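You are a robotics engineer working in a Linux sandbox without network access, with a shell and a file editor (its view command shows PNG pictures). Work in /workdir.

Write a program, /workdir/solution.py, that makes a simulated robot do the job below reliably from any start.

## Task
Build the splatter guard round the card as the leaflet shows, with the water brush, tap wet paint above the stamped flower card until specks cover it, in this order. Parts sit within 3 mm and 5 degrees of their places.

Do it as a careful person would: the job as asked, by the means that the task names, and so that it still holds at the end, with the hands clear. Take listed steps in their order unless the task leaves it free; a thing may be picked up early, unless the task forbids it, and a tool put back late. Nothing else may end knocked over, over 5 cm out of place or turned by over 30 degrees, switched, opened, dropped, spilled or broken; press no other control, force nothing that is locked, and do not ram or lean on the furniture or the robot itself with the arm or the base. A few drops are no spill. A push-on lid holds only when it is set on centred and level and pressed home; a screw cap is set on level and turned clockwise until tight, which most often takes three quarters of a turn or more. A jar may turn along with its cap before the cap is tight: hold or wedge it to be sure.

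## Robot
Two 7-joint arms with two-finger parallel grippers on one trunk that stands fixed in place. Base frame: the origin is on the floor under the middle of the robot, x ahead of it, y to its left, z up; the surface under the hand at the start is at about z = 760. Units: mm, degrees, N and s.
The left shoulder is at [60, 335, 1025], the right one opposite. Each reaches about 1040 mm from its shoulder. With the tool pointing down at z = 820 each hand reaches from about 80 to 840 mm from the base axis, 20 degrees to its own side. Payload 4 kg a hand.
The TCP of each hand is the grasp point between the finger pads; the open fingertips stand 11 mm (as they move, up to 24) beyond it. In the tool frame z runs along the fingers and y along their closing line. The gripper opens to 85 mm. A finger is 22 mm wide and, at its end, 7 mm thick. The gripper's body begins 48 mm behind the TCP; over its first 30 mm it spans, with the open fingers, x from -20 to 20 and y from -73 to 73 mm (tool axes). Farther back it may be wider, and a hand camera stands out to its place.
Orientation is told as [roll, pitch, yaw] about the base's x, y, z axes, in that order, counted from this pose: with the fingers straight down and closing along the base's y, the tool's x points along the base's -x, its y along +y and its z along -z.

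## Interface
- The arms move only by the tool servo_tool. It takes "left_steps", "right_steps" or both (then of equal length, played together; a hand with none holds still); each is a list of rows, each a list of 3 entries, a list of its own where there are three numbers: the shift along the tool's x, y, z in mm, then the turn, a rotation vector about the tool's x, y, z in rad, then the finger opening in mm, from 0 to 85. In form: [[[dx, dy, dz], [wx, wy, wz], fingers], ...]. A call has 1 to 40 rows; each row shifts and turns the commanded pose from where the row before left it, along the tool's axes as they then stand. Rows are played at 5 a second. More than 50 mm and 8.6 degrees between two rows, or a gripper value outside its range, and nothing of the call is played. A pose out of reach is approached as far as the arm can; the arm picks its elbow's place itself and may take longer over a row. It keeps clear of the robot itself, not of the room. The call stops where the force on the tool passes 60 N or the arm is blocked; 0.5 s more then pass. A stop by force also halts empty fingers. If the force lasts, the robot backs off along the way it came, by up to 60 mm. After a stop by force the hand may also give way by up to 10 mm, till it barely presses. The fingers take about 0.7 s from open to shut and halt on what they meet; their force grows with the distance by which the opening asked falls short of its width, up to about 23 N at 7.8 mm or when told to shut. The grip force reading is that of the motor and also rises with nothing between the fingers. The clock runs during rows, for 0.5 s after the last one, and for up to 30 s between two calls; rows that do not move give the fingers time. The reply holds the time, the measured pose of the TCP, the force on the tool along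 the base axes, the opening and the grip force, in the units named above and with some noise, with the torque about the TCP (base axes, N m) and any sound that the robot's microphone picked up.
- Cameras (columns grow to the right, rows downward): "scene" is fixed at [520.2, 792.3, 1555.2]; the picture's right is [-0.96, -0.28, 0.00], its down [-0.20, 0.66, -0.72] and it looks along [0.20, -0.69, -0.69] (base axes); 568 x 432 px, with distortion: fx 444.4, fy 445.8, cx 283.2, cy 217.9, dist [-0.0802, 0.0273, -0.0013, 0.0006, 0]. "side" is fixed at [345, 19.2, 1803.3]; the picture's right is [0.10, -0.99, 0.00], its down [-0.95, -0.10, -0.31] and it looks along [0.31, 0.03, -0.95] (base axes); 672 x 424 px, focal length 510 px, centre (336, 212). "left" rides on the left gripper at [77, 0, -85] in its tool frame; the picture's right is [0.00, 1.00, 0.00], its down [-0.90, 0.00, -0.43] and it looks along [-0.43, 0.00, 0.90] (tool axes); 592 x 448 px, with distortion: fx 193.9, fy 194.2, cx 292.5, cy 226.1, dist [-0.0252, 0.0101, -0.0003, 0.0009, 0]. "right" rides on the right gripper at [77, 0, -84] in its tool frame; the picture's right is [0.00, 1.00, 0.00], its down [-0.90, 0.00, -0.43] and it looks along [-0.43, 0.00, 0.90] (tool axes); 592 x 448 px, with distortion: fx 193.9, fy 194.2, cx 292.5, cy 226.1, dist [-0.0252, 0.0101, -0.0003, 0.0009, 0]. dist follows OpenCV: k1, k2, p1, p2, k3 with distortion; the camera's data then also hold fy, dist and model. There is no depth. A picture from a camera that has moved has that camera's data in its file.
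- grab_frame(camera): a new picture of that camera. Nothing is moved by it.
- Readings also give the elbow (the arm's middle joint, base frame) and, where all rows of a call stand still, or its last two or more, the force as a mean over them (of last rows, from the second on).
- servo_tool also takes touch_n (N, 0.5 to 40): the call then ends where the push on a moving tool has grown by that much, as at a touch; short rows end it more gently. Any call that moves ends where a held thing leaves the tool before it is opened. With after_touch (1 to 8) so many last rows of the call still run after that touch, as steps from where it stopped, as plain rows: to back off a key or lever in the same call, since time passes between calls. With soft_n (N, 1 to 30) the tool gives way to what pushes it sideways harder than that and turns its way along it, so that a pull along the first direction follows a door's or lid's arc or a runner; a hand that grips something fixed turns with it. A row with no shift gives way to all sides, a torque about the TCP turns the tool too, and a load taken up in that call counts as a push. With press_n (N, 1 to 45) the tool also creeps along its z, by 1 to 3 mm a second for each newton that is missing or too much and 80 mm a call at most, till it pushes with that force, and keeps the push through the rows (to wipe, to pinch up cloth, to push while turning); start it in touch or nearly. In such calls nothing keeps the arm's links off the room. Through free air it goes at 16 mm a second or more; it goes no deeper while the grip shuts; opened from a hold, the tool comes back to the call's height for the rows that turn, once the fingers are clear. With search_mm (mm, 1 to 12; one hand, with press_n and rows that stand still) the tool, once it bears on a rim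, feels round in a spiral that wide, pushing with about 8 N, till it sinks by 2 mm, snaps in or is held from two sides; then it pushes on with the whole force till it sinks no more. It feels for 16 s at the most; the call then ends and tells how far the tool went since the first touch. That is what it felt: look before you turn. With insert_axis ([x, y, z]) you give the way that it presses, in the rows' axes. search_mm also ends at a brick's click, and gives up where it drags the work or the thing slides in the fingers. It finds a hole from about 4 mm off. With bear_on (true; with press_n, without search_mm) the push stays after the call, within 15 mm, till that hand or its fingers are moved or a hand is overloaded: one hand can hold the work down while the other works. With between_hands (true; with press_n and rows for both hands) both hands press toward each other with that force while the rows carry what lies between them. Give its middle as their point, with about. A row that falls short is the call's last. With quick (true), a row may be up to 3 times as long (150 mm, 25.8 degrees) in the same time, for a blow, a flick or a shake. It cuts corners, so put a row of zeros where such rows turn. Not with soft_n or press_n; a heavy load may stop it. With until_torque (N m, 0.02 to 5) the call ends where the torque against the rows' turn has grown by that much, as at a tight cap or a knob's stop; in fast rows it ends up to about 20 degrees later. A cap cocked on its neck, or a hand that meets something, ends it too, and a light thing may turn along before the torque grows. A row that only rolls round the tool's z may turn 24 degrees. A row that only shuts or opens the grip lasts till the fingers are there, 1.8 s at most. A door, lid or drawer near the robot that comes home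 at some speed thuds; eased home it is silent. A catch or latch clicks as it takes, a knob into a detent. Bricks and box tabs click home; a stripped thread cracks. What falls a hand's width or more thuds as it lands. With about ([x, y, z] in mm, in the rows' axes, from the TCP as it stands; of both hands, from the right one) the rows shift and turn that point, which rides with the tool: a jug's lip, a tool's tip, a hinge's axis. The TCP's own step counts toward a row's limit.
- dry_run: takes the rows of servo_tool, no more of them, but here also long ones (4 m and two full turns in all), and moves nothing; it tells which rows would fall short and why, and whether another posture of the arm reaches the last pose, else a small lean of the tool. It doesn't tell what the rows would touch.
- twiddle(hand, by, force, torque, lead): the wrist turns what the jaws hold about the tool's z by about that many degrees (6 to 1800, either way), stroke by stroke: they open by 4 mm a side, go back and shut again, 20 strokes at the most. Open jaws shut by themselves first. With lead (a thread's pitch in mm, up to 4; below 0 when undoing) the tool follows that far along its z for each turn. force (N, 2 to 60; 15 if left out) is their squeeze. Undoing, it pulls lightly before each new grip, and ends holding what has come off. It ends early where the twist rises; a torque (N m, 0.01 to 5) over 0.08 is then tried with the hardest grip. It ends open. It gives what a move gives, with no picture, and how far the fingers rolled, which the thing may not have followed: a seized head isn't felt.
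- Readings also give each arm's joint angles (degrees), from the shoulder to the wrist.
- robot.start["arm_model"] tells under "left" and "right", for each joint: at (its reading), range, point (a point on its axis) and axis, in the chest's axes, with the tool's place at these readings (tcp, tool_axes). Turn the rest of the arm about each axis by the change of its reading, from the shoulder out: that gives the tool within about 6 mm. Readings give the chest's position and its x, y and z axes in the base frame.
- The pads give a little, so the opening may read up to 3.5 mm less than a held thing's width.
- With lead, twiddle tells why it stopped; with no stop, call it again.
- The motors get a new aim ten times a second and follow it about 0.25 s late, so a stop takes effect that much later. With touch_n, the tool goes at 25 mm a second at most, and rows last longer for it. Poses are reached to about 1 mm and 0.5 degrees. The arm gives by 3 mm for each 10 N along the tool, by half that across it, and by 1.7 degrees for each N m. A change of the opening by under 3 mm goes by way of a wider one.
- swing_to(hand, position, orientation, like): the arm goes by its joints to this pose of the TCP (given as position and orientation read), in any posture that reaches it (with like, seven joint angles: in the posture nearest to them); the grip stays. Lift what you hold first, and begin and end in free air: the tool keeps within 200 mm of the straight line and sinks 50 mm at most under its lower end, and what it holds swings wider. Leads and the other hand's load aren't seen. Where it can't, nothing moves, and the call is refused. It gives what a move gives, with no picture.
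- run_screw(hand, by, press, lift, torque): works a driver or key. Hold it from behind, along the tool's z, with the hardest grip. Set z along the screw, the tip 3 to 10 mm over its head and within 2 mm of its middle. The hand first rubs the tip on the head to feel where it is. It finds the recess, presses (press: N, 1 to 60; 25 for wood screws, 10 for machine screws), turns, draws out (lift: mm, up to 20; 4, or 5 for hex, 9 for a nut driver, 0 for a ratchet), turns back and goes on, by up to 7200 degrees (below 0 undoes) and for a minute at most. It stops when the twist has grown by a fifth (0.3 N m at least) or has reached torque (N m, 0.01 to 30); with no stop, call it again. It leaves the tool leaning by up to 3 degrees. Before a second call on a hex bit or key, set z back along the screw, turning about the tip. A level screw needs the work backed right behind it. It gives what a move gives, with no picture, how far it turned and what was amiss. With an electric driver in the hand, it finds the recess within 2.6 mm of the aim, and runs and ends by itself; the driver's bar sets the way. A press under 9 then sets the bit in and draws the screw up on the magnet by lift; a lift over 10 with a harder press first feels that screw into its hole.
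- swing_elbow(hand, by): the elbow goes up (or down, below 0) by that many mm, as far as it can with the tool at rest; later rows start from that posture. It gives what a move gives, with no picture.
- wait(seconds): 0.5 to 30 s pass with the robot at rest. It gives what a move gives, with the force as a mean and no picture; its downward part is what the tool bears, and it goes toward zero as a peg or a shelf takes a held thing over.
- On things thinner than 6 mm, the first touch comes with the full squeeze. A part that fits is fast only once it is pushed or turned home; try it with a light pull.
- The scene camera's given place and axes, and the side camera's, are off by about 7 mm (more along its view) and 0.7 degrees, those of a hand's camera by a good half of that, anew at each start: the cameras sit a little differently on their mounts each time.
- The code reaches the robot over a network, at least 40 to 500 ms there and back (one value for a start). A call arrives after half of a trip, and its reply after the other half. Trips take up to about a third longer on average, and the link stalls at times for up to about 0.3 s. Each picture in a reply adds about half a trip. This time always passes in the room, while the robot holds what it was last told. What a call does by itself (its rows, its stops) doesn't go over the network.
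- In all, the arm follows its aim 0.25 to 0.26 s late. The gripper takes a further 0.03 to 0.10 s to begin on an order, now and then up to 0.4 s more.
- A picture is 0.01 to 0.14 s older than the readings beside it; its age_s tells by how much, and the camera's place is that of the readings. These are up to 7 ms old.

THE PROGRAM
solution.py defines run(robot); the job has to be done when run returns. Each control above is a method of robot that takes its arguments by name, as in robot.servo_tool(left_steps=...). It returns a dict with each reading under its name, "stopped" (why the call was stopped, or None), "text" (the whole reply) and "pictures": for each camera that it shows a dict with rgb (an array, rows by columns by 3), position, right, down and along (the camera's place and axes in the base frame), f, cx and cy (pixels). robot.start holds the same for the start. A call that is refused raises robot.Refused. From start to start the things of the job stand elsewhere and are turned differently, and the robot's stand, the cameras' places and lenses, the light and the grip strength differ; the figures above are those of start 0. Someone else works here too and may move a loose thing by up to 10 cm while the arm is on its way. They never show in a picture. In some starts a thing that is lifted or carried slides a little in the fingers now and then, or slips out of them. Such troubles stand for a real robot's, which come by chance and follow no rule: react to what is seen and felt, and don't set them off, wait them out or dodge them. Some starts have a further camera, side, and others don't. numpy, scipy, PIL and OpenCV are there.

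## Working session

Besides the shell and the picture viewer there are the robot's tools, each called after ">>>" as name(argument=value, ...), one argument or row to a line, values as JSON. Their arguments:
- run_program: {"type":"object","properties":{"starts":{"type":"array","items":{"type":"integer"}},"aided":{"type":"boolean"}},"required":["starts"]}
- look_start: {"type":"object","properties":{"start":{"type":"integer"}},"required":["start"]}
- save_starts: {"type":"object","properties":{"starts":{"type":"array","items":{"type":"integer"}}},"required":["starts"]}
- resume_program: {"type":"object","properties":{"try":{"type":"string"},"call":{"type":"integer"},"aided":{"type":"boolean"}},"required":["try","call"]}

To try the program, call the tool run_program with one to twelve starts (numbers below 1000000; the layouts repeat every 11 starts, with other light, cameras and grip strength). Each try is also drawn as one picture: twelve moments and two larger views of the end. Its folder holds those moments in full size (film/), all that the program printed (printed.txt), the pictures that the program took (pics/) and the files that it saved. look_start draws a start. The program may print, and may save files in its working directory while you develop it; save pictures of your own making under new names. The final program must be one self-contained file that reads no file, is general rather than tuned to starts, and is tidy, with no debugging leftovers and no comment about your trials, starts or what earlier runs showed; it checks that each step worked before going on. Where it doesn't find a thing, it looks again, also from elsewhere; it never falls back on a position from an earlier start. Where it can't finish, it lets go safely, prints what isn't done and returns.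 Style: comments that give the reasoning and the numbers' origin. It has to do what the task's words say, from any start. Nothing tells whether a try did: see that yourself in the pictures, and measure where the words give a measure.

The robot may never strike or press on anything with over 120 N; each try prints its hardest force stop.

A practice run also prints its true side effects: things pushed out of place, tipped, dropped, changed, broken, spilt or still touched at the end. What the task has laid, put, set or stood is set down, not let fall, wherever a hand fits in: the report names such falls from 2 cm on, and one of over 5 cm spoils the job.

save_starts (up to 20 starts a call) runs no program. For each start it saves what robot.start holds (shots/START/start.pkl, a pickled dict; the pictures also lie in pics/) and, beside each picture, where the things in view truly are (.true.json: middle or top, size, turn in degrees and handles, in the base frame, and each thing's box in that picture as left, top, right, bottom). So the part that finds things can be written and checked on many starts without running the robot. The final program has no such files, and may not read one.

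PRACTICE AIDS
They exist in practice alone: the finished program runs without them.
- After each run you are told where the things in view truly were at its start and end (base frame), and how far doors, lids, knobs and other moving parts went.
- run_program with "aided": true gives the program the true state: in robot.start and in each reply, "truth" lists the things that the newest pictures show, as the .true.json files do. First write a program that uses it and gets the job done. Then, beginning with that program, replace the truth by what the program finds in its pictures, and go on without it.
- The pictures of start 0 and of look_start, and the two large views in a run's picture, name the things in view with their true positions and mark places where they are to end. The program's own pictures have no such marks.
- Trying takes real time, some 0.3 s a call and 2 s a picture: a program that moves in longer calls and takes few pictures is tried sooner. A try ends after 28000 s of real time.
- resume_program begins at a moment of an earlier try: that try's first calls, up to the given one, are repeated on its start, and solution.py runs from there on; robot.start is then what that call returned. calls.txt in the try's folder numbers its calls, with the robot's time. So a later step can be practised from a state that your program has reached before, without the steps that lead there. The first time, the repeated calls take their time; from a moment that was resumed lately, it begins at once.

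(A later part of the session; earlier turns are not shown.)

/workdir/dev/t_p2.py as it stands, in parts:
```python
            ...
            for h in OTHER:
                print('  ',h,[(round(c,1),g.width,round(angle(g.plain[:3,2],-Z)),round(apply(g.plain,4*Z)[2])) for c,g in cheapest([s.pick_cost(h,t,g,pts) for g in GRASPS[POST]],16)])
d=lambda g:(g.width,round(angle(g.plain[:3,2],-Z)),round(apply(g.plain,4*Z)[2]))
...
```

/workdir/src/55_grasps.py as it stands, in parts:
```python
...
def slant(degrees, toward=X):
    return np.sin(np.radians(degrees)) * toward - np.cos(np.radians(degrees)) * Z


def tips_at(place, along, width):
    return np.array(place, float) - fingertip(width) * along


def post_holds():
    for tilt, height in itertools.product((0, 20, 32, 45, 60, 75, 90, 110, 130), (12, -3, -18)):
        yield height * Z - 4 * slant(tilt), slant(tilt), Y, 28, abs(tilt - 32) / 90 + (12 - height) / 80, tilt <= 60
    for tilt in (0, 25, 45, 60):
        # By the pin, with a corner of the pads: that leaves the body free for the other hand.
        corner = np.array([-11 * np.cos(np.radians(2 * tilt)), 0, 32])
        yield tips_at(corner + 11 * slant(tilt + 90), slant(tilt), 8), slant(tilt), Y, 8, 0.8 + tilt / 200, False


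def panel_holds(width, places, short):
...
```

```bash
cd /workdir; python3 - <<'EOF'
p='src/55_grasps.py'; s=open(p).read()
a=s.index('def post_holds'); b=s.index('    for tilt in (0, 25, 45, 60):')
s=s[:a]+'''def post_holds():
    for tilt, height in itertools.product((0, 20, 32, 45, 60, 75, 90, 110, 135), (12, -3, -18)):
        along, cost = slant(tilt), abs(tilt - 32) / 90 + (12 - height) / 80
        if tilt <= 60:
            yield tips_at(height * Z + 19 * along, along, 28), along, Y, 28, cost, True
        if tilt >= 45:      # for a post that lies: the pads end 4 above the face that it lies on
            depth = (10 - 11 * abs(along[2])) / along[0]
            yield tips_at(height * Z + depth * along, along, 28), along, Y, 28, cost + 0.3, tilt <= 60
'''+s[b:]
open(p,'w').write(s)
EOF
sed -i 's/round(apply(g.plain,4\*Z)\[2\])/round(apply(g.plain,23.5*Z)[2])/g' dev/t_p2.py; python3 dev/t_p2.py 12 13 | cut -c1-330;  python3 dev/t_plan.py 12 13 | cut -d'|' -f1,2
```

```text
12 [ 738.92 -100.88  774.58] [1.   0.01 0.  ]
   left [(np.float64(3.7), 28, 110, -16), (np.float64(3.7), 28, 110, -16), (np.float64(3.8), 28, 110, -1), (np.float64(3.8), 28, 110, -1)]
   right [(np.float64(2.2), 28, 110, 14), (np.float64(2.7), 28, 110, -1), (np.float64(2.8), 28, 110, 14), (np.float64(2.9), 28, 110, -16), (np.float64(3.3), 28, 90, -18), (np.float64(3.3), 28, 90, -18), (np.float64(3.3), 28, 110, -1), (np.float64(3.5), 28, 110, -16)]
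13 [ 604.18 -243.12  783.46] [-0.68 -0.74  0.01]
   left []
   right [(np.float64(0.9), 28, 60, -6), (np.float64(1.1), 28, 75, -5), (np.float64(1.1), 28, 60, -21), (np.float64(1.2), 28, 45, -20), (np.float64(1.3), 28, 90, -3), (np.float64(1.3), 28, 75, -20), (np.float64(1.4), 28, 75, 10), (np.float64(1.4), 28, 45, -5), (np.float64(1.4), 28, 90, 12), (np.float64(1.4), 28, 110, 14), (np.fl
13 [ 471.13 -250.06  778.6 ] [-0.89 -0.45  0.  ]
   left [(np.float64(1.8), 28, 60, 9), (np.float64(1.9), 28, 75, 10), (np.float64(2.0), 28, 60, -6), (np.float64(2.1), 28, 45, 10), (np.float64(2.1), 28, 60, 9), (np.float64(2.1), 28, 90, 12), (np.float64(2.1), 28, 75, 10), (np.float64(2.1), 28, 75, -5), (np.float64(2.2), 28, 90, 12), (np.float64(2.3), 28, 45, -5), (np.float64(2
   right [(np.float64(2.1), 28, 90, 12), (np.float64(2.3), 28, 90, -3), (np.float64(2.5), 28, 75, -5), (np.float64(2.5), 28, 75, -20), (np.float64(2.5), 28, 90, -18), (np.float64(2.5), 28, 75, 10), (np.float64(3.2), 28, 75, 10), (np.float64(3.2), 28, 90, 12), (np.float64(3.4), 28, 75, -5), (np.float64(3.4), 28, 110, 14), (np.flo
(28, 45, 10) [(60, -28), (60, -21)]
(28, 60, -28) [(45, 10)]
(28, 60, -21) [(45, 10)]
(28, 75, -20) [(45, 10), (60, 9)]
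(28, 90, -18) [(45, 10), (60, 9)]
(28, 110, -1) [(45, 10)]
(28, 110, -16) [(0, -7), (20, -6), (32, -4), (45, -5), (45, -1), (45, 10), (60, 2), (60, 9)]
(28, 135, -1) [(45, 10), (60, 9)]
(28, 135, -16) [(0, -7), (20, -6), (32, -4), (45, -5), (45, -1), (45, 10), (60, -6), (60, 2), (60, 9)]
(8, 0, 33) [(45, -20), (60, -28), (60, -21), (60, -13), (60, -6)]
(8, 25, 37) [(45, -31), (45, -20), (60, -28), (60, -21), (60, -13), (60, -6), (60, 9)]
(8, 45, 40) [(45, -31), (45, -20), (60, -28), (60, -21), (60, -13), (60, -6)]
(8, 60, 42) [(45, -31), (45, -20), (60, -28), (60, -21), (60, -13), (60, -6)]
12 pos 4.4 rl t20 w28+16 e32 f00 1s | pos 0.0 l t32 w28+16 e32 f0 2s 
13 pos 3.3 rl t30 w28+16 e45 f00 1s | pos 1.8 l t36 w28+11 e60 f0 1s 
```

```bash
cd /workdir; ls; wc -l src/*.py dev/*.py; cat dev/mk.sh dev/main_b.py dev/devkit.py dev/l.sh
```

```text
__pycache__
dev
old
pics
runs
shots
solution.py
src
start0
view
   111 src/10_geom.py
   279 src/20_camera.py
   184 src/30_shape.py
    83 src/35_search.py
    89 src/40_parts.py
    26 src/45_rests.py
   161 src/50_arms.py
    81 src/55_grasps.py
   336 src/60_bench.py
   142 src/70_survey.py
   150 src/75_build.py
    37 dev/base0.py
    82 dev/br.py
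    16 dev/cam0.py
    11 dev/card.py
    11 dev/cards.py
    20 dev/collect.py
    42 dev/common.py
    54 dev/devkit.py
    98 dev/job_a.py
    98 dev/lab.py
   163 dev/lib1.py
    11 dev/main_a.py
     6 dev/main_b.py
    12 dev/mont.py
    55 dev/mot1.py
    11 dev/pics.py
    17 dev/t1.py
    12 dev/t_br.py
    12 dev/t_cal.py
    27 dev/t_cal2.py
     6 dev/t_cal3.py
    15 dev/t_col.py
    65 dev/t_dim.py
    27 dev/t_dim2.py
    39 dev/t_find.py
    20 dev/t_p2.py
    15 dev/t_pal.py
    20 dev/t_plan.py
    15 dev/t_rail.py
    16 dev/t_z.py
     9 dev/truths.py
     6 dev/tuft.py
  2690 total
#!/bin/sh
# mk.sh file... : dev build
cd /workdir; cat src/[1-8]*.py dev/devkit.py "$@" > solution.py; python3 -m py_compile solution.py
import traceback
def run(robot):
    j=Builder(Spy(robot))
    try:
        j.survey(); j.build(); save(j,'built')
    except Exception: log(traceback.format_exc())

# ==== development only ====
import pickle, time, os
np.set_printoptions(precision=2, suppress=True, linewidth=200)
_LOG = open('log.txt', 'w', buffering=1)
def log(*a):
    print(*[np.round(x, 2) if isinstance(x, float) else x for x in a], file=_LOG)
def brief(T):
    return f"{np.round(T[:3,3],1)} rpy{np.round(Rotation.from_matrix(T[:3,:3]).as_euler('xyz',degrees=True),1)}"
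class Spy:
    """logs calls, keeps pictures and the newest truth"""
    def __init__(s, robot):
        s.r, s.start, s.Refused, s.n, s.truth = robot, robot.start, robot.Refused, 0, robot.start.get('truth')
        s.seen = {}; s.read = robot.start; s.c0 = time.process_time()
    def __getattr__(s, name):
        def call(**kw):
            cpu = time.process_time() - s.c0
            r = getattr(s.r, name)(**kw); s.n += 1
            s.truth = r.get('truth', s.truth)
            for nm in {t['name'] for t in s.truth or []}: s.seen[nm]=[t for t in s.truth if t['name']==nm]
            if 't' in r:
                s.read = r
                hs = [h for h in OTHER if h + '_steps' in kw or kw.get('hand') == h] or ['left']
                extra = {k: str(v)[:75 if k=='stopped' else 200] for k, v in r.items() if not k.startswith(('stopped in', 'left_', 'right_', 'chest', 'left joints', 'right joints')) and k not in ('text', 't', 'truth', 'pictures') and v}
                log(f"#{s.n+BASE} t{r['t']}", name if name != 'servo_tool' else '', *[f"{h[0].upper()}{len(kw.get(h+'_steps',[]))} {r[h+'_position']} F{r[h+'_force']} w{r[h+'_gripper_width']}" + (f" q{np.round(r[h+'_joint angles']).astype(int).tolist()} e{r[h+'_elbow'][2]:.0f}" if len(kw.get(h+'_steps',[]))>7 and 'touch_n' not in kw else '') for h in hs], {k: (np.round(np.array(v,float),2).tolist()) for k, v in kw.items() if 'steps' not in k and k!='hand'} or '', extra or '', f'cpu{cpu:.1f}' if cpu > 1 else '')
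            elif name == 'grab_frame':
                pickle.dump(dict(r, read={k: v for k, v in s.read.items() if k not in ('pictures', 'truth')}), open(f'p{s.n+BASE:03d}.pkl', 'wb'))
                log(f"#{s.n+BASE} pic {kw['camera']}", f'cpu{cpu:.1f}' if cpu > 1 else '')
            elif 'fall short' in r['text']: log(f'#{s.n}', r['text'])
            s.c0 = time.process_time()
            return r
        return call
    def true(s, word):
        return [(t['centre'], t.get('yaw'), t.get('tilt'), t.get('foot_top_z'), t.get('now')) for t in s.truth or [] if word in t['name']]
def save(s,name):
    ix=lambda t: None if t is None else s.things.index(t)
    pickle.dump(dict(eyes={h:(e.mount,e.gain) for h,e in s.eyes.items()},things=[dict(vars(t),shape=t.shape.name,grasp=t.grasp and tuple(t.grasp)) for t in s.things],
        refs={k:ix(v) for k,v in vars(s).items() if isinstance(v,Thing)},placed={k:ix(t) for k,t in s.placed.items()},
        rest={k:v for k,v in vars(s).items() if k not in ('robot','last','eyes','things','placed') and not isinstance(v,Thing)},read={k:v for k,v in s.last.items() if k not in('pictures','truth')}),open(f'{name}_{s.robot.n+BASE}.state','wb')); log('SAVED',name,'call',s.robot.n+BASE)
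def restore(s,f):
    global BASE
    BASE=int(f.split('_')[-1][:-6])
    d=pickle.load(open(f,'rb')); sh={x.name:x for x in globals().values() if isinstance(x,Shape)}
    for h,e in s.eyes.items(): e.mount,e.gain=d['eyes'][h]
    for v in d['things']:
        t=s.add(None,None); vars(t).update(v,shape=sh[v['shape']],grasp=v['grasp'] and Grasp(*v['grasp']))
    vars(s).update(d['rest']); vars(s).update({k:s.things[i] for k,i in d['refs'].items()}); s.placed={k:s.things[i] for k,i in d['placed'].items()}
BASE=0
def true_error(s,name):
    tr=getattr(s.robot,'seen',{}); w={POST:'post',SHORT:'short',LONG:'long',BRACE:'brace',ROD:'rod'}[STEPS[name][0]]
    r=tr.get('green guard rail'); c=[t for k,v in tr.items() if w in k for t in v]
    if not(r and c): return ''
    R=level(*r[0]['centre'][:2],777,r[0]['yaw']+90); e=[(apply(inv(R),t['centre'])-PLACES[name][:3,3]-[0,0,1.5*(w=='post')],t['yaw'],t.get('tilt')) for t in c]
    return *min(e,key=lambda x:np.linalg.norm(x[0])),r[0]['centre']
#!/bin/sh
# last log, without plain calls
d=${D:-$(ls -d /workdir/runs/*/ | tail -1)}
grep -v "^#[0-9]* pic" $d/log.txt | grep "^[^#]\|stopped\|press_n\|sound\|reach\|short" | sed "s/'stopped': 'stopped in row \([0-9]*\) (\([a-z]*\) hand): the force on the tool changed[^']*'/touch row \1/" | cut -c1-${1:-230}
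```

```bash
cd /workdir; cat src/10_geom.py src/50_arms.py src/55_grasps.py
```

```text
import collections
import contextlib
import functools
import itertools

import cv2
import numpy as np
from scipy import ndimage, optimize
from scipy.spatial.transform import Rotation

# ---------------------------------------------------------------- geometry
# Lengths are mm, angles degrees, poses 4 x 4 matrices in the base frame.

X, Y, Z = np.eye(3)


class Trouble(Exception):
    """A step did not work out; the text tells which."""


def unit(v):
    v = np.asarray(v, float)
    return v / np.maximum(np.linalg.norm(v, axis=-1, keepdims=True), 1e-12)


def pose(place=(0, 0, 0), axes=None):
    T = np.eye(4)
    T[:3, 3] = place
    if axes is not None:
        T[:3, :3] = axes
    return T


def shift(x=0.0, y=0.0, z=0.0):
    return pose((x, y, z))


def turn(axis, degrees):
    return pose(axes=Rotation.from_rotvec(unit(axis) * np.radians(degrees)).as_matrix())


def level(x, y, z, yaw):
    return shift(x, y, z) @ turn(Z, yaw)


def nudge(v):
    """The small motion with shift v[:3] and rotation vector v[3:] (degrees)."""
    return pose(v[:3], Rotation.from_rotvec(np.radians(v[3:6])).as_matrix())


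def as_nudge(T):
    return np.r_[T[:3, 3], np.degrees(Rotation.from_matrix(T[:3, :3]).as_rotvec())]


def inv(T):
    return pose(-T[:3, :3].T @ T[:3, 3], T[:3, :3].T)


def apply(T, points):
    return np.asarray(points, float) @ T[:3, :3].T + T[:3, 3]


def heading(v):
    return np.degrees(np.arctan2(v[1], v[0]))


def bearing(degrees):
    return np.array([np.cos(np.radians(degrees)), np.sin(np.radians(degrees)), 0.0])


def wrap(degrees, period=360.0):
    return (degrees + period / 2) % period - period / 2


def angle(a, b):
    return np.degrees(np.arccos(np.clip(unit(a) @ unit(b), -1, 1)))


def apart(A, B):
    """Distance and angle between two poses."""
    v = as_nudge(inv(A) @ B)
    return np.linalg.norm(v[:3]), np.linalg.norm(v[3:])


# A tool pose is told by its lean from straight down and its twist about the
# upright. Twist 0 has the camera on the far side, which is the middle of the
# last joint's range; moves that keep the twist continuous never wind it up.
DOWN = pose(axes=np.diag([1.0, -1.0, -1.0]))


def leaning(place, lean, twist):
    return shift(*place) @ nudge(np.r_[0, 0, 0, lean[0], lean[1], 0]) @ turn(Z, twist) @ DOWN


def tool(place, tilt=0.0, toward=0.0, twist=0.0):
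    """The pose whose fingers point `tilt` off straight down, to the heading `toward`."""
    return leaning(place, tilt * bearing(toward - 90), twist)


def lean_and_twist(T):
    lean = unit(np.cross(-Z, T[:3, 2])) * angle(-Z, T[:3, 2])
    upright = Rotation.from_rotvec(-np.radians(lean)).apply(T[:3, 0].copy())
    return lean[:2], heading(upright)


def jaws(place, along, closing):
    """The tool pose with the fingers along one direction, closing along another."""
    z = unit(along)
    y = unit(closing - z * (z @ closing))
    return pose(place, np.column_stack([np.cross(y, z), y, z]))


# ---------------------------------------------------------------- moving the arms

HOLD = None                 # in a list of waypoints: a row that stands still
REST = [HOLD, HOLD]         # lets the arm come to rest, so that its reading fits the next picture
OTHER = {"left": "right", "right": "left"}
UPPER_ARM, FOREARM = 421.0, 314.0       # from the arm model


def middle_twist(hand, T):
    """The twist that has the last joint mid-range: the forearm's heading, elbow a little outward."""
    return heading(T[:3, 3] - WRIST * T[:3, 2] - SHOULDER[hand]) + (-20 if hand == "left" else 20)


def unwound(hand, T, last_joint=0.0):
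    """The pose's twist, give or take whole turns, that goes best with this angle of the last joint."""
    near = middle_twist(hand, T) + (-last_joint if hand == "left" else last_joint)
    return near + wrap(lean_and_twist(T)[1] - near)


def strain(hand, T):
    """How awkward a tool pose is for the arm: about 0 if easy, over 1 near a joint's end."""
    wrist = T[:3, 3] - WRIST * T[:3, 2] - SHOULDER[hand]
    d = np.linalg.norm(wrist)
    if not 270 < d < 728 or wrist[0] < 60:
        return 100.0
    along = (UPPER_ARM ** 2 - FOREARM ** 2 + d ** 2) / (2 * d)
    w = wrist / d
    up = unit(Z - w * w[2])
    swing = np.radians([-50, -25, 0, 25, 50])[:, None]
    elbow = along * w + np.sqrt(UPPER_ARM ** 2 - along ** 2) * (np.cos(swing) * up + np.sin(swing) * np.cross(w, up))
    bend = np.degrees(np.arccos(np.clip(unit(wrist - elbow) @ T[:3, 2], -1, 1))).min()     # joint 6 ends at 117
    twist = abs(wrap(lean_and_twist(T)[1] - middle_twist(hand, T)))                           # joint 7 at 175
    ends = np.array([(d - 620) / 95, (400 - d) / 105, (bend - 70) / 40, (twist - 50) / 105])
    return float(np.maximum(ends, 0).max() ** 3)


class Arms:
    """Turns lists of waypoints into servo rows. A waypoint is a pose, a finger opening or HOLD."""

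    def __init__(self, robot):
        self.robot, self.last = robot, robot.start
        self.eyes = {hand: Eye() for hand in OTHER}
        self.order = {hand: min(85.0, self.opening(hand)) for hand in OTHER}
        self.aim, self.twist = {}, {}
        for hand in OTHER:
            self.resync(hand)

    def measured(self, hand):
        axes = Rotation.from_euler("xyz", self.last[hand + "_orientation"], degrees=True).as_matrix()
        return pose(self.last[hand + "_position"], axes @ np.diag([-1.0, 1.0, -1.0]))

    def opening(self, hand):
        return max(float(self.last[hand + "_gripper_width"]), 0.0)

    def force(self, hand):
        return np.array(self.last[hand + "_force"], float)

    def path(self, hand, way, step=45.0, swing=8.0):
        """Pose, twist and opening along the waypoints, at most `step` mm and `swing` degrees apart."""
        path = [(self.aim[hand], self.twist[hand], self.order[hand])]
        for goal in way:
            T, twist, opening = path[-1]
            if np.ndim(goal) == 0:
                path.append((T, twist, opening if goal is HOLD else float(goal)))
                continue
            (lean, now), (new_lean, new) = lean_and_twist(T), lean_and_twist(goal)
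            now = twist + wrap(now - twist)
            by = wrap(new - now) if abs(wrap(new - now)) < 12 else unwound(hand, goal) - now
            n = int(np.ceil(max(apart(T, goal)[0] / step, np.hypot(np.linalg.norm(new_lean - lean), by) / swing, 1)))
            while True:
                shares = np.arange(1, n + 1) / n
                poses = [leaning(T[:3, 3] + f * (goal - T)[:3, 3], lean + f * (new_lean - lean), now + f * by) for f in shares]
                if max(apart(a, b)[1] for a, b in zip([T] + poses, poses)) <= swing + 0.3:
                    break
                n += 1
            path += [(U, now + f * by, opening) for U, f in zip(poses, shares)]
        return path

    @staticmethod
    def rows(path):
        steps = [as_nudge(inv(a[0]) @ b[0]) for a, b in zip(path, path[1:])]
        return [[s[:3].tolist(), np.radians(s[3:]).tolist(), end[2]] for s, end in zip(steps, path[1:])]

    def go_both(self, ways, step=45.0, swing=8.0, **options):
        """Play the hands' waypoints together; returns why they were stopped, or None."""
        plans = {}
        for hand, way in ways.items():
            path = self.path(hand, way, step, swing)
            plans[hand] = self.rows(path)
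            self.aim[hand], self.twist[hand], self.order[hand] = path[-1]
        count = max(map(len, plans.values()))
        for hand, rows in plans.items():
            rows += [[[0, 0, 0], [0, 0, 0], self.order[hand]]] * (count - len(rows))
        for first in range(0, count, 40):
            self.last = self.robot.servo_tool(**{h + "_steps": rows[first:first + 40] for h, rows in plans.items()}, **options)
            if self.last["stopped"]:
                break
        if self.last["stopped"] or "out of reach" in self.last["text"]:
            for hand in plans:
                self.resync(hand)
        elif not options:
            # Each move ends some 0.7 mm off at random, and the sum of the rows drifts: follow the mean.
            for hand in plans:
                if len(ways[hand]) > 1 and ways[hand][-1] is HOLD and np.linalg.norm(self.force(hand)) < 2.5:
                    self.aim[hand] = self.aim[hand] @ nudge(0.35 * as_nudge(inv(self.aim[hand]) @ self.measured(hand)))
        return self.last["stopped"]

    def go(self, hand, *way, **options):
        return self.go_both({hand: way}, **options)

    def resync(self, hand):
        """Count the next steps from where the tool is, not from where it was sent."""
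        self.aim[hand] = self.measured(hand)
        self.twist[hand] = unwound(hand, self.aim[hand], self.last[hand + "_joint angles"][6])

    def step(self, hand, by, *after, **options):
        return self.go(hand, shift(*by) @ self.aim[hand], *after, **options)

    def touch(self, hand, by, newtons, speed=6.0):
        """Move until something pushes back; a stop comes 0.25 s late, so the speed sets the overshoot."""
        start = self.aim[hand]
        stopped = self.step(hand, by, step=speed / 5, touch_n=newtons)
        if stopped:     # the robot leaves its aim on the line, as far along as the tool got
            self.aim[hand] = shift(*(unit(by) * (unit(by) @ (self.measured(hand) - start)[:3, 3]))) @ start
        return stopped is not None

    def raise_elbow(self, hand):
        with contextlib.suppress(self.robot.Refused):
            self.last = self.robot.swing_elbow(hand=hand, by=150)
            self.resync(hand)

    def look(self, hand):
        data = self.robot.grab_frame(camera=hand)["pictures"][hand]
        hands = [(self.measured(hand), finger_boxes(self.opening(hand))),
                 (self.measured(OTHER[hand]), hand_boxes(self.opening(OTHER[hand]), 4))]
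        return Picture(data, self.eyes[hand], self.opening(hand), hands, self.measured(hand) @ CAMERA)


def viewing(target, distance, tilt=0.0, toward=0.0, twist=0.0):
    """The tool pose with this lean and twist whose camera looks at the target from that far."""
    T = tool((0, 0, 0), tilt, toward, twist)
    return shift(*(target - apply(T @ CAMERA, [0, 0, distance]))) @ T


def gap(T, boxes, points):
    """The least distance from the points to boxes that stand at pose T; below 0 where one is inside."""
    local = apply(inv(T), points)
    local = local[((local > boxes[:, 0].min(0) - 40) & (local < boxes[:, 1].max(0) + 40)).all(1)].astype(np.float32)
    least = 40.0
    for low, high in boxes.astype(np.float32):
        out = np.maximum(low - local, local - high)
        out = out[(out[:, 0] < least) & (out[:, 1] < least) & (out[:, 2] < least)]
        if len(out):
            least = min(least, (np.linalg.norm(np.maximum(out, 0), axis=1) + np.minimum(out.max(1), 0)).min())
    return float(least)


def lowest(T, boxes):
    return float((T[2, 3] + np.minimum(boxes[:, 0] * T[2, :3], boxes[:, 1] * T[2, :3]).sum(1)).min())


# ---------------------------------------------------------------- ways to hold each part

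# T is the tool's pose in the thing's frame. It is `plain` turned by a twin: a
# turn that leaves the thing looking the same. `plain` is how the hand sits
# once the thing's frame has been renamed by that turn.
Grasp = collections.namedtuple("Grasp", "T width opening cost plain final")


def grasps(twins, holds, upset=0.0):
    """All variants of the holds (place, along, closing, width, cost, may it set the part in)."""
    plains = [(jaws(place, along, side * closing), *rest) for place, along, closing, *rest in holds for side in (1, -1)]
    return [Grasp(twin @ T, width, min(width + 16, 85), cost + upset * (twin[2, 2] < 0), T, final)
            for T, width, cost, final in plains for twin in twins]


def slant(degrees, toward=X):
    return np.sin(np.radians(degrees)) * toward - np.cos(np.radians(degrees)) * Z


def tips_at(place, along, width):
    return np.array(place, float) - fingertip(width) * along


def post_holds():
    for tilt, height in itertools.product((0, 20, 32, 45, 60, 75, 90, 110, 135), (12, -3, -18)):
        along, cost = slant(tilt), abs(tilt - 32) / 90 + (12 - height) / 80
        if tilt <= 60:
            yield tips_at(height * Z + 19 * along, along, 28), along, Y, 28, cost, True
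        if tilt >= 45:      # for a post that lies: the pads end 4 above the face that it lies on
            depth = (10 - 11 * abs(along[2])) / along[0]
            yield tips_at(height * Z + depth * along, along, 28), along, Y, 28, cost + 0.3, tilt <= 60
    for tilt in (0, 25, 45, 60):
        # By the pin, with a corner of the pads: that leaves the body free for the other hand.
        corner = np.array([-11 * np.cos(np.radians(2 * tilt)), 0, 32])
        yield tips_at(corner + 11 * slant(tilt + 90), slant(tilt), 8), slant(tilt), Y, 8, 0.8 + tilt / 200, False


def panel_holds(width, places, short):
    half = width / 2
    for x, tilt, depth in itertools.product(places, (-45, -30, -15, 0, 15, 25, 35, 45), (26, 18)):
        # By the faces, with the lowest corner of the pads that far under the top edge.
        tips = (x, 0, half - depth + 11 * abs(np.sin(np.radians(tilt))))
        cost = abs(tilt) / 150 + abs(x) / 300 + (26 - depth) / 30
        yield tips_at(tips, slant(tilt), 3), slant(tilt), Y, 3, cost, not short
    for x, face in itertools.product(places, (Y, -Y)):
        # By the long edges: with the very tips from the table, or well within the pads.
        yield tips_at((x, 0, 0), face, width), face, Z, width, 1.0, False
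        yield tips_at(x * X + 12 * face, face, width), face, Z, width, abs(x) / 200, short and x == 0


def brace_holds():
    for x, tilt in itertools.product((-70, -38, 0, 38, 70), (-45, -30, -15, 0, 15, 30, 45)):
        corner, cost = 11 * abs(np.sin(np.radians(tilt))), abs(tilt) / 60 + abs(x) / 200
        yield tips_at((x, 0, corner - 3.5), slant(tilt), 24), slant(tilt), Y, 24, cost, False
        along = turn(X, -90)[:3, :3] @ slant(tilt)
        yield tips_at((x, corner - 10, 0), along, 10), along, Z, 10, cost, False
    # Only a slanted hand reaches the pins. It holds the brace level across two opposite edges.
    across = unit([0, -24, 10])
    for x, tilt in ((0, 0), (0, 30), (0, -30), (-25, 35), (25, -35)):
        along = turn(X, -22.6)[:3, :3] @ slant(tilt)
        yield tips_at(x * X + 15 * along, along, 26), along, across, 26, abs(tilt) / 150 + abs(x) / 100, True


def round_holds(places, width, depth):
    for x, tilt in itertools.product(places, (-40, -20, 0, 20, 40)):
        tips = (x, 0, 11 * abs(np.sin(np.radians(tilt))) - depth)
        yield tips_at(tips, slant(tilt), width), slant(tilt), Y, width, abs(tilt) / 80 + abs(x) / 200, x == 0


FLIPS = [np.eye(4), turn(X, 180), turn(Y, 180), turn(Z, 180)]
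ROLLS = [turn(X, a) for a in range(0, 360, 20)]
GRASPS = {
    POST: grasps([turn(Z, a) for a in range(0, 360, 90)], post_holds()),
    SHORT: grasps(FLIPS, panel_holds(59, (-50, 0, 50), True), upset=0.6),
    LONG: grasps(FLIPS[:1], panel_holds(73, (-40, 10, 40, 70), False)),
    BRACE: grasps(FLIPS, brace_holds(), upset=2.5),
    ROD: grasps(ROLLS, round_holds((-35, 0, 35, 70), 10, 10)),
    # For tapping, the brush lies along the fingers like a pen.
    BRUSH: grasps(ROLLS, [*round_holds((-25, 52), 13, 5), (tips_at((0, 0, 0), X, 13), X, Y, 13, 0, True)]),
}
```

```bash
cd /workdir; cat src/60_bench.py
```

```text
# ---------------------------------------------------------------- handling things

class Thing:
    """A shape at pose T: in the base frame, or in the tool frame of the hand that holds it."""

    def __init__(self, shape, T):
        self.shape, self.T = shape, T
        self.hand = self.grasp = None
        self.lost = False       # then T is only where it was last
        self.failures = 0


@functools.lru_cache(maxsize=None)
def hand_skin(opening):
    return skin(hand_boxes(opening, 2), 11.0)


def first(items):
    return items[0]


def cheapest(costs, n):
    return sorted((c for c in costs if c[0] < 50), key=first)[:n]


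def meeting(spot, left, right):
    """Cost and pose of a thing at which the two hands can both have their grasp on it."""
    if any(gap(a.T @ shift(z=-back), hand_boxes(a.width + 16, 3), apply(b.T, hand_skin(b.width))) < 6
           for back in (0, 35) for a, b in ((left, right), (right, left))):
        return np.inf, None
    # The hands point at each other across the robot's middle, and both a little ahead or down.
    own = jaws((0, 0, 0), left.T[:3, 2] + right.T[:3, 2] + 0.01 * left.T[:3, 0], right.T[:3, 2] - left.T[:3, 2])
    best = np.inf, None
    for pitch, roll, ahead in itertools.product((0, 30, 60), (-25, 0, 25), (0, 70)):
        H = shift(*spot) @ shift(ahead) @ turn(X, roll) @ jaws((0, 0, 0), slant(pitch), Y) @ inv(own)
        cost = strain("left", H @ left.T) + strain("right", H @ right.T) + ahead / 700
        cost += sum(10 * max((H @ g.T)[2, 2] + 0.2, 0) for g in (left, right))     # no hand from below
        best = min(best, (cost, H), key=first)
    return best


class Bench(Arms):
    """The arms among the things on the table."""

    def __init__(self, robot):
        super().__init__(robot)
        self.things = []
        self.home = self.board = None       # home: the rail's pose at the start
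        self.light = {hand: 11.2 for hand in OTHER}     # 1.8 short of the brush's width gives about 5 N

    def add(self, shape, T):
        self.things.append(Thing(shape, T))
        return self.things[-1]

    def where(self, thing):
        return self.measured(thing.hand) @ thing.T if thing.hand else thing.T

    def load(self, hand):
        return next((thing for thing in self.things if thing.hand == hand), None)

    def floor(self, place):
        if self.board and np.abs(apply(inv(self.board.T), place)[:2]).max() < 115:
            return BOARD_TOP
        x, y, _ = apply(inv(self.home), place)
        return MAT if x > -304 and y > -234 else TABLE

    def screens(self, *but):
        """What may hide a thing from a camera."""
        return [(self.where(t), t.shape.cores) for t in self.things
                if t not in but and not t.lost and t.shape not in (LEAFLET, CARD)]

    # ------------------------------------------------------------ keeping clear

    def obstacles(self, hand, *but, other_hand=True):
        clouds = [apply(self.where(t), t.shape.skin) for t in self.things
                  if t not in but and not t.lost and t.shape is not CARD and (t.hand is None or t.hand != hand and other_hand)]
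        if other_hand:
            clouds.append(apply(self.aim[OTHER[hand]], hand_skin(round(self.opening(OTHER[hand])))))
        return np.vstack(clouds)

    def room(self, T, opening, points, load=None):
        bodies = [(T, hand_boxes(round(opening)))] + ([(T @ load.T, load.shape.boxes)] if load else [])
        return min(min(gap(U, boxes, points), lowest(U, boxes) - self.floor(U[:3, 3])) for U, boxes in bodies)

    def route(self, hand, goal):
        """The lowest way to the goal that stays 15 clear of everything, or as clear as its ends are."""
        start, points, load = self.aim[hand], self.obstacles(hand), self.load(hand)
        opening = self.opening(hand) if load else self.order[hand]
        ends = [(T[:3, 3], self.room(T, opening, points, load)) for T in (start, goal)]
        best = -np.inf, None
        for up, back in ((None, 0), (0, 0), (30, 0), (60, 0), (30, 80), (100, 0), (100, 80), (60, 160), (150, 0), (150, 160)):
            way = [goal]
            if up is not None:
                top, near = max(start[2, 3], goal[2, 3]) + up, max(start[0, 3], goal[0, 3]) - back
                way = [shift(min(near - T[0, 3], 0), 0, top - T[2, 3]) @ T for T in (start, goal)] + way
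            spare = np.inf
            for T, _, _ in self.path(hand, way, 25, 8)[1:]:
                need = min([15] + [room - 1 + 0.1 * np.linalg.norm(T[:3, 3] - at) for at, room in ends])
                spare = min(spare, self.room(T, opening, points, load) - need, 3 - min(strain(hand, T), 10))
                if spare <= best[0]:
                    break
            best = max(best, (spare, way), key=first)
            if spare >= 0:
                break
        log("  tight route", hand, best[0]) if best[0] < 0 else None
        if best[0] < -12:
            raise Trouble(f"the {hand} hand has no clear way")
        return best[1]

    def move(self, hand, *way, **options):
        """A move that nothing should stop."""
        stopped = self.go(hand, *way, **options)
        self.check_holds()
        if stopped:
            raise Trouble(f"the {hand} hand was stopped: {stopped}")

    def check_holds(self):
        for hand in OTHER:
            thing = self.load(hand)
            if thing and (self.opening(hand) < max(thing.grasp.width - 6, 0.7) or self.last[hand + "_finger_force"] < 1.2):
                thing.T, thing.hand, thing.lost = self.where(thing), None, True
                raise Trouble(f"the {thing.shape.name} left the {hand} hand")

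    def travel(self, hand, goal, opening=None):
        for last_try in (False, False, True):
            self.move(hand, *self.route(hand, goal), *([] if opening is None else [opening]), *REST)
            arrived = max(apart(goal, self.measured(hand))) < 6
            # The arm picks its own elbow, which can wander down to the table or run a joint to its end.
            if self.last[hand + "_elbow"][2] < TABLE + 280 or not (arrived or last_try):
                self.raise_elbow(hand)
            if arrived:
                return
        raise Trouble(f"the {hand} arm does not reach")

    def standpoint(self, hand, poses, opening, clearance):
        """The first of the poses that is clear and easy for the arm, else the easiest clear one, else None."""
        points, load = self.obstacles(hand), self.load(hand)
        for T in sorted(poses, key=lambda T: max(strain(hand, T), 0.6)):
            if strain(hand, T) < 1.3 and self.room(T, opening, points, load) > clearance:
                return T
        return None

    def park(self, hand):
        """Out of the other hand's way, on the hand's own side."""
        side = 1 if hand == "left" else -1
        if side * self.aim[hand][1, 3] < 400:
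            self.travel(hand, tool((450, 480 * side, 1000), 10, 0, self.twist[hand].clip(-60, 60)))

    def settle(self, hand, goal, tolerance=0.7):
        """Each move ends a little off, so repeat it until the fingers stand evenly round the goal."""
        for _ in range(4):
            off = np.abs(apply(inv(goal), self.measured(hand)[:3, 3]))
            if off[1] < tolerance and off.max() < 2 * tolerance:
                break
            self.move(hand, goal, *REST)

    # ------------------------------------------------------------ choosing grasps

    def fitness(self, hand, T, grasp, points, lift):
        """The cost of standing at T with this grasp, coming in along the fingers and going up; inf if it can't."""
        if T[2, 2] > 0.05:
            return np.inf
        height = min(lowest(T, hand_boxes(w)) for w in (grasp.width, grasp.opening)) - self.floor(apply(T, 15 * Z))
        cost = max(strain(hand, T), strain(hand, shift(z=lift) @ T)) if height > 0.5 else np.inf
        if cost > 1.3:
            return np.inf
        boxes = hand_boxes(grasp.opening, 3)
        room = min(gap(T @ shift(z=-back), boxes, points) for back in (0, 25, 55))
        return cost + max(8 - room, 0) / 5 + max(5 - height, 0) / 5 if room > 1 else np.inf

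    def pick_cost(self, hand, thing, grasp, points):
        """Where other things stand close, the fingers go in less wide open."""
        best = np.inf, grasp
        for play, extra in ((7, 0.8), (11, 0.3), (16, 0)):
            grasp = grasp._replace(opening=min(grasp.width + play, 85))
            cost = self.fitness(hand, thing.T @ grasp.T, grasp, points, 60) + grasp.cost + extra
            if cost >= best[0]:
                break
            best = cost, grasp
        return best

    def meeting(self, taker, grasp, held):
        """Things change hands low over the free table in front of the mat."""
        return meeting((500.0, self.home[1, 3] - 170, 900.0), **{taker: grasp, OTHER[taker]: held})

    def plan(self, thing, ends, last):
        """The cheapest chain of (hand, grasp) that leaves the thing in the hand `last`.

        `ends` gives the cost of each grasp for what is to be done next.
        """
        every, other = GRASPS[thing.shape], OTHER[last]
        starts = {hand: [] for hand in OTHER}
        if thing.hand:
            starts[thing.hand] = [(0.0, thing.grasp._replace(T=inv(thing.T), plain=inv(thing.T)))]
        else:
            points = self.obstacles(last, thing, other_hand=False)
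            points = points[points[:, 2] > min(self.floor(thing.T[:3, 3]), lowest(thing.T, thing.shape.boxes) + 1) + 0.5]
            starts = {hand: cheapest([self.pick_cost(hand, thing, g, points) for g in every], 150) for hand in OTHER}
        plains = {id(g.plain): g for g in every + [g for _, g in starts[last] if thing.hand]}
        final = {key: ends(g) for key, g in plains.items()}
        finals = cheapest([(final[id(g.plain)] + g.cost, g) for g in every], 48)
        best = min([(cost + final[id(g.plain)], [g]) for cost, g in starts[last]] + [(12.0, [])], key=first)

        def hand_over(best, chains):
            for cost, chain in sorted([(a + b + 1.5, [*chain, end]) for a, chain in chains for b, end in finals], key=first):
                if cost < best[0]:
                    best = min(best, (cost + self.meeting(last, chain[-1], chain[-2])[0], chain), key=first)
            return best

        best = hand_over(best, [(cost, [g]) for cost, g in starts[other]])
        for cost, g in starts[last][:4] if best[0] > 6 else []:
            best = hand_over(best, cheapest([(cost + 1.5 + m.cost + self.meeting(other, m, g)[0], [g, m]) for m in every], 8))
        if not best[1]:
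            raise Trouble(f"no hand can get at the {thing.shape.name}")
        log("plan", thing.shape.name, best[0], [(brief(g.T), g.opening) for g in best[1]])
        return list(zip((last, other, last)[-len(best[1]):], best[1]))[bool(thing.hand):]

    # ------------------------------------------------------------ measuring things again

    def refit(self, thing, pictures, freedom, others, axes=None):
        """Fit the thing where it is thought to be, and from other poses, which count if clearly better."""
        screens, known = self.screens(thing), self.where(thing)
        T, score = fit(thing.shape, known, pictures, freedom, (3, 1.5, 1), screens, axes)
        rivals = [fit(thing.shape, U, pictures, 3 * np.array(freedom), (5, 3, 1.5, 1), screens, axes) for U in others]
        log("  refit", thing.shape.name, as_nudge(inv(known) @ T), score, "rival", [(as_nudge(inv(known) @ U), round(q, 2)) for U, q in [max(rivals, key=lambda r: r[1])]])
        return max([(T, score), *[(U, rival) for U, rival in rivals if rival > score + 0.08]], key=lambda result: result[1])

    def confirm(self, thing, pictures):
        """Measure a thing that lies still, or learn that someone has moved it."""
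        # Moved along its length, it would still fit by its long edges.
        length = thing.shape.boxes[:, 1, 0].max()
        moved = [thing.T @ shift(x) for x in 8 * np.arange(-length // 8, length // 8 + 1)]
        T, score = self.refit(thing, pictures, (2, 2, 0.2, 0.1, 0.1, 2), moved)
        if score < 0.45:
            thing.lost = True
            raise Trouble(f"the {thing.shape.name} is not where it was")
        thing.T = T

    def inspect(self, thing, pictures):
        """Measure a held thing: it can slide over the pads and pivot between them."""
        hand = self.measured(thing.hand)
        # Held by two edges, it can also rock; the pads' faces keep anything else square.
        rocks = thing.grasp.width > 50 or thing.grasp.width == 26
        for wide in (1, 2):
            steps = np.arange(-wide, wide + 1)
            slid = [hand @ nudge((7 * x, 0, 7 * z, 0, 7 * a, 0)) @ thing.T
                    for x, z, a in itertools.product(steps, steps, range(-wide ** 2, wide ** 2 + 1))]
            T, score = self.refit(thing, pictures, (1, 0.1, 1, 1 if rocks else 0.1, 1, 0.1), slid, hand[:3, :3])
            if score > 0.45:
                break
        if score < 0.3:
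            raise Trouble(f"the {thing.shape.name} can't be made out in the {thing.hand} hand")
        # The fingers hide most of a post, so it is known better from where it stood.
        if thing.shape is not POST or max(apart(T, self.where(thing))) > 1.2:
            thing.T = inv(hand) @ T

    # ------------------------------------------------------------ taking hold and letting go

    def pinch(self, hand, *by_way_of):
        """Hold the brush with about 5 N: much more pumps water from its barrel, less lets it creep out."""
        for _ in range(5):
            self.move(hand, *by_way_of, self.light[hand], *REST)
            excess = self.last[hand + "_finger_force"] - 5.3
            log("  pinch", hand, self.light[hand], excess + 5.3)
            if abs(excess) < 0.9 or excess < -4.3:
                break
            self.light[hand] = float(np.clip(self.light[hand] + excess / 6, 10, 12))
        return excess > -3

    def grip(self, hand, thing, grasp):
        """Close the fingers, which stand round the thing, and open those of the hand that had it."""
        giver, T = thing.hand, self.where(thing) @ grasp.T
        self.settle(hand, T)
        stood = self.measured(hand)
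        if thing.shape is BRUSH:
            held = self.pinch(hand, 18, 15)
        else:
            self.move(hand, 0, 0)
            held = max(grasp.width - 4.5, 0.7) < self.opening(hand) < grasp.width + 3
        if not held:
            thing.lost = giver is None
            raise Trouble(f"the fingers missed the {thing.shape.name}")
        # The pads centre and square the thing; along them it stays as it stood.
        thing.T = nudge(as_nudge(inv(stood) @ T) * [1, 0, 1, 0, 1, 0]) @ inv(grasp.plain)
        thing.hand, thing.grasp = hand, grasp
        if giver:
            self.move(giver, min(self.opening(giver) + 16, 85), HOLD)

    def take(self, hand, thing, grasp):
        """Come in along the fingers and grip a thing that lies still or is held out by the other hand."""
        giver = thing.hand
        self.travel(hand, self.where(thing) @ grasp.T @ shift(z=-55), grasp.opening)
        expected = self.where(thing)
        if giver:
            self.inspect(thing, [self.look(hand), self.look(giver)])
        else:
            self.confirm(thing, [self.look(hand)])
        if max(apart(expected, self.where(thing))) > 8:
            raise Trouble(f"the {thing.shape.name} has shifted, so the grasp is to be chosen anew")
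        T = self.where(thing) @ grasp.T
        self.move(hand, T @ shift(z=-40), step=12)
        if self.go(hand, T, *REST, step=5, touch_n=8) and apart(T, self.measured(hand))[0] > 3:
            thing.lost = giver is None
            raise Trouble(f"the fingers met something on their way to the {thing.shape.name}")
        self.grip(hand, thing, grasp)
        if giver:
            self.move(giver, self.aim[giver] @ shift(z=-70), step=15)

    def lift(self, hand):
        """Straight up, until the load is out of any slot or groove."""
        thing, points = self.load(hand), self.obstacles(hand, other_hand=False)
        free = (up for up in range(20, 80, 10) if gap(shift(z=up) @ self.where(thing), thing.shape.boxes, points) > 4)
        self.move(hand, shift(z=next(free, 80)) @ self.aim[hand], step=6)

    def fetch(self, thing, ends, last="left"):
        """Get the thing into the hand `last`, by way of the other one if need be."""
        for hand, grasp in self.plan(thing, ends, last):
            if thing.hand:
                held = thing.grasp._replace(T=inv(thing.T))
                H = self.meeting(hand, grasp, held)[1]
                if H is None:
                    raise Trouble(f"the {thing.shape.name} sits badly in the hand")
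                self.park(hand)
                self.travel(thing.hand, H @ held.T)
                self.take(hand, thing, grasp)
            else:
                self.park(OTHER[hand])
                self.take(hand, thing, grasp)
                self.lift(hand)

    def release(self, hand):
        thing = self.load(hand)
        thing.T, thing.hand = self.where(thing), None
        self.move(hand, min(thing.grasp.width + 16, 85), HOLD, self.aim[hand] @ shift(z=-50), *REST, step=12)
```

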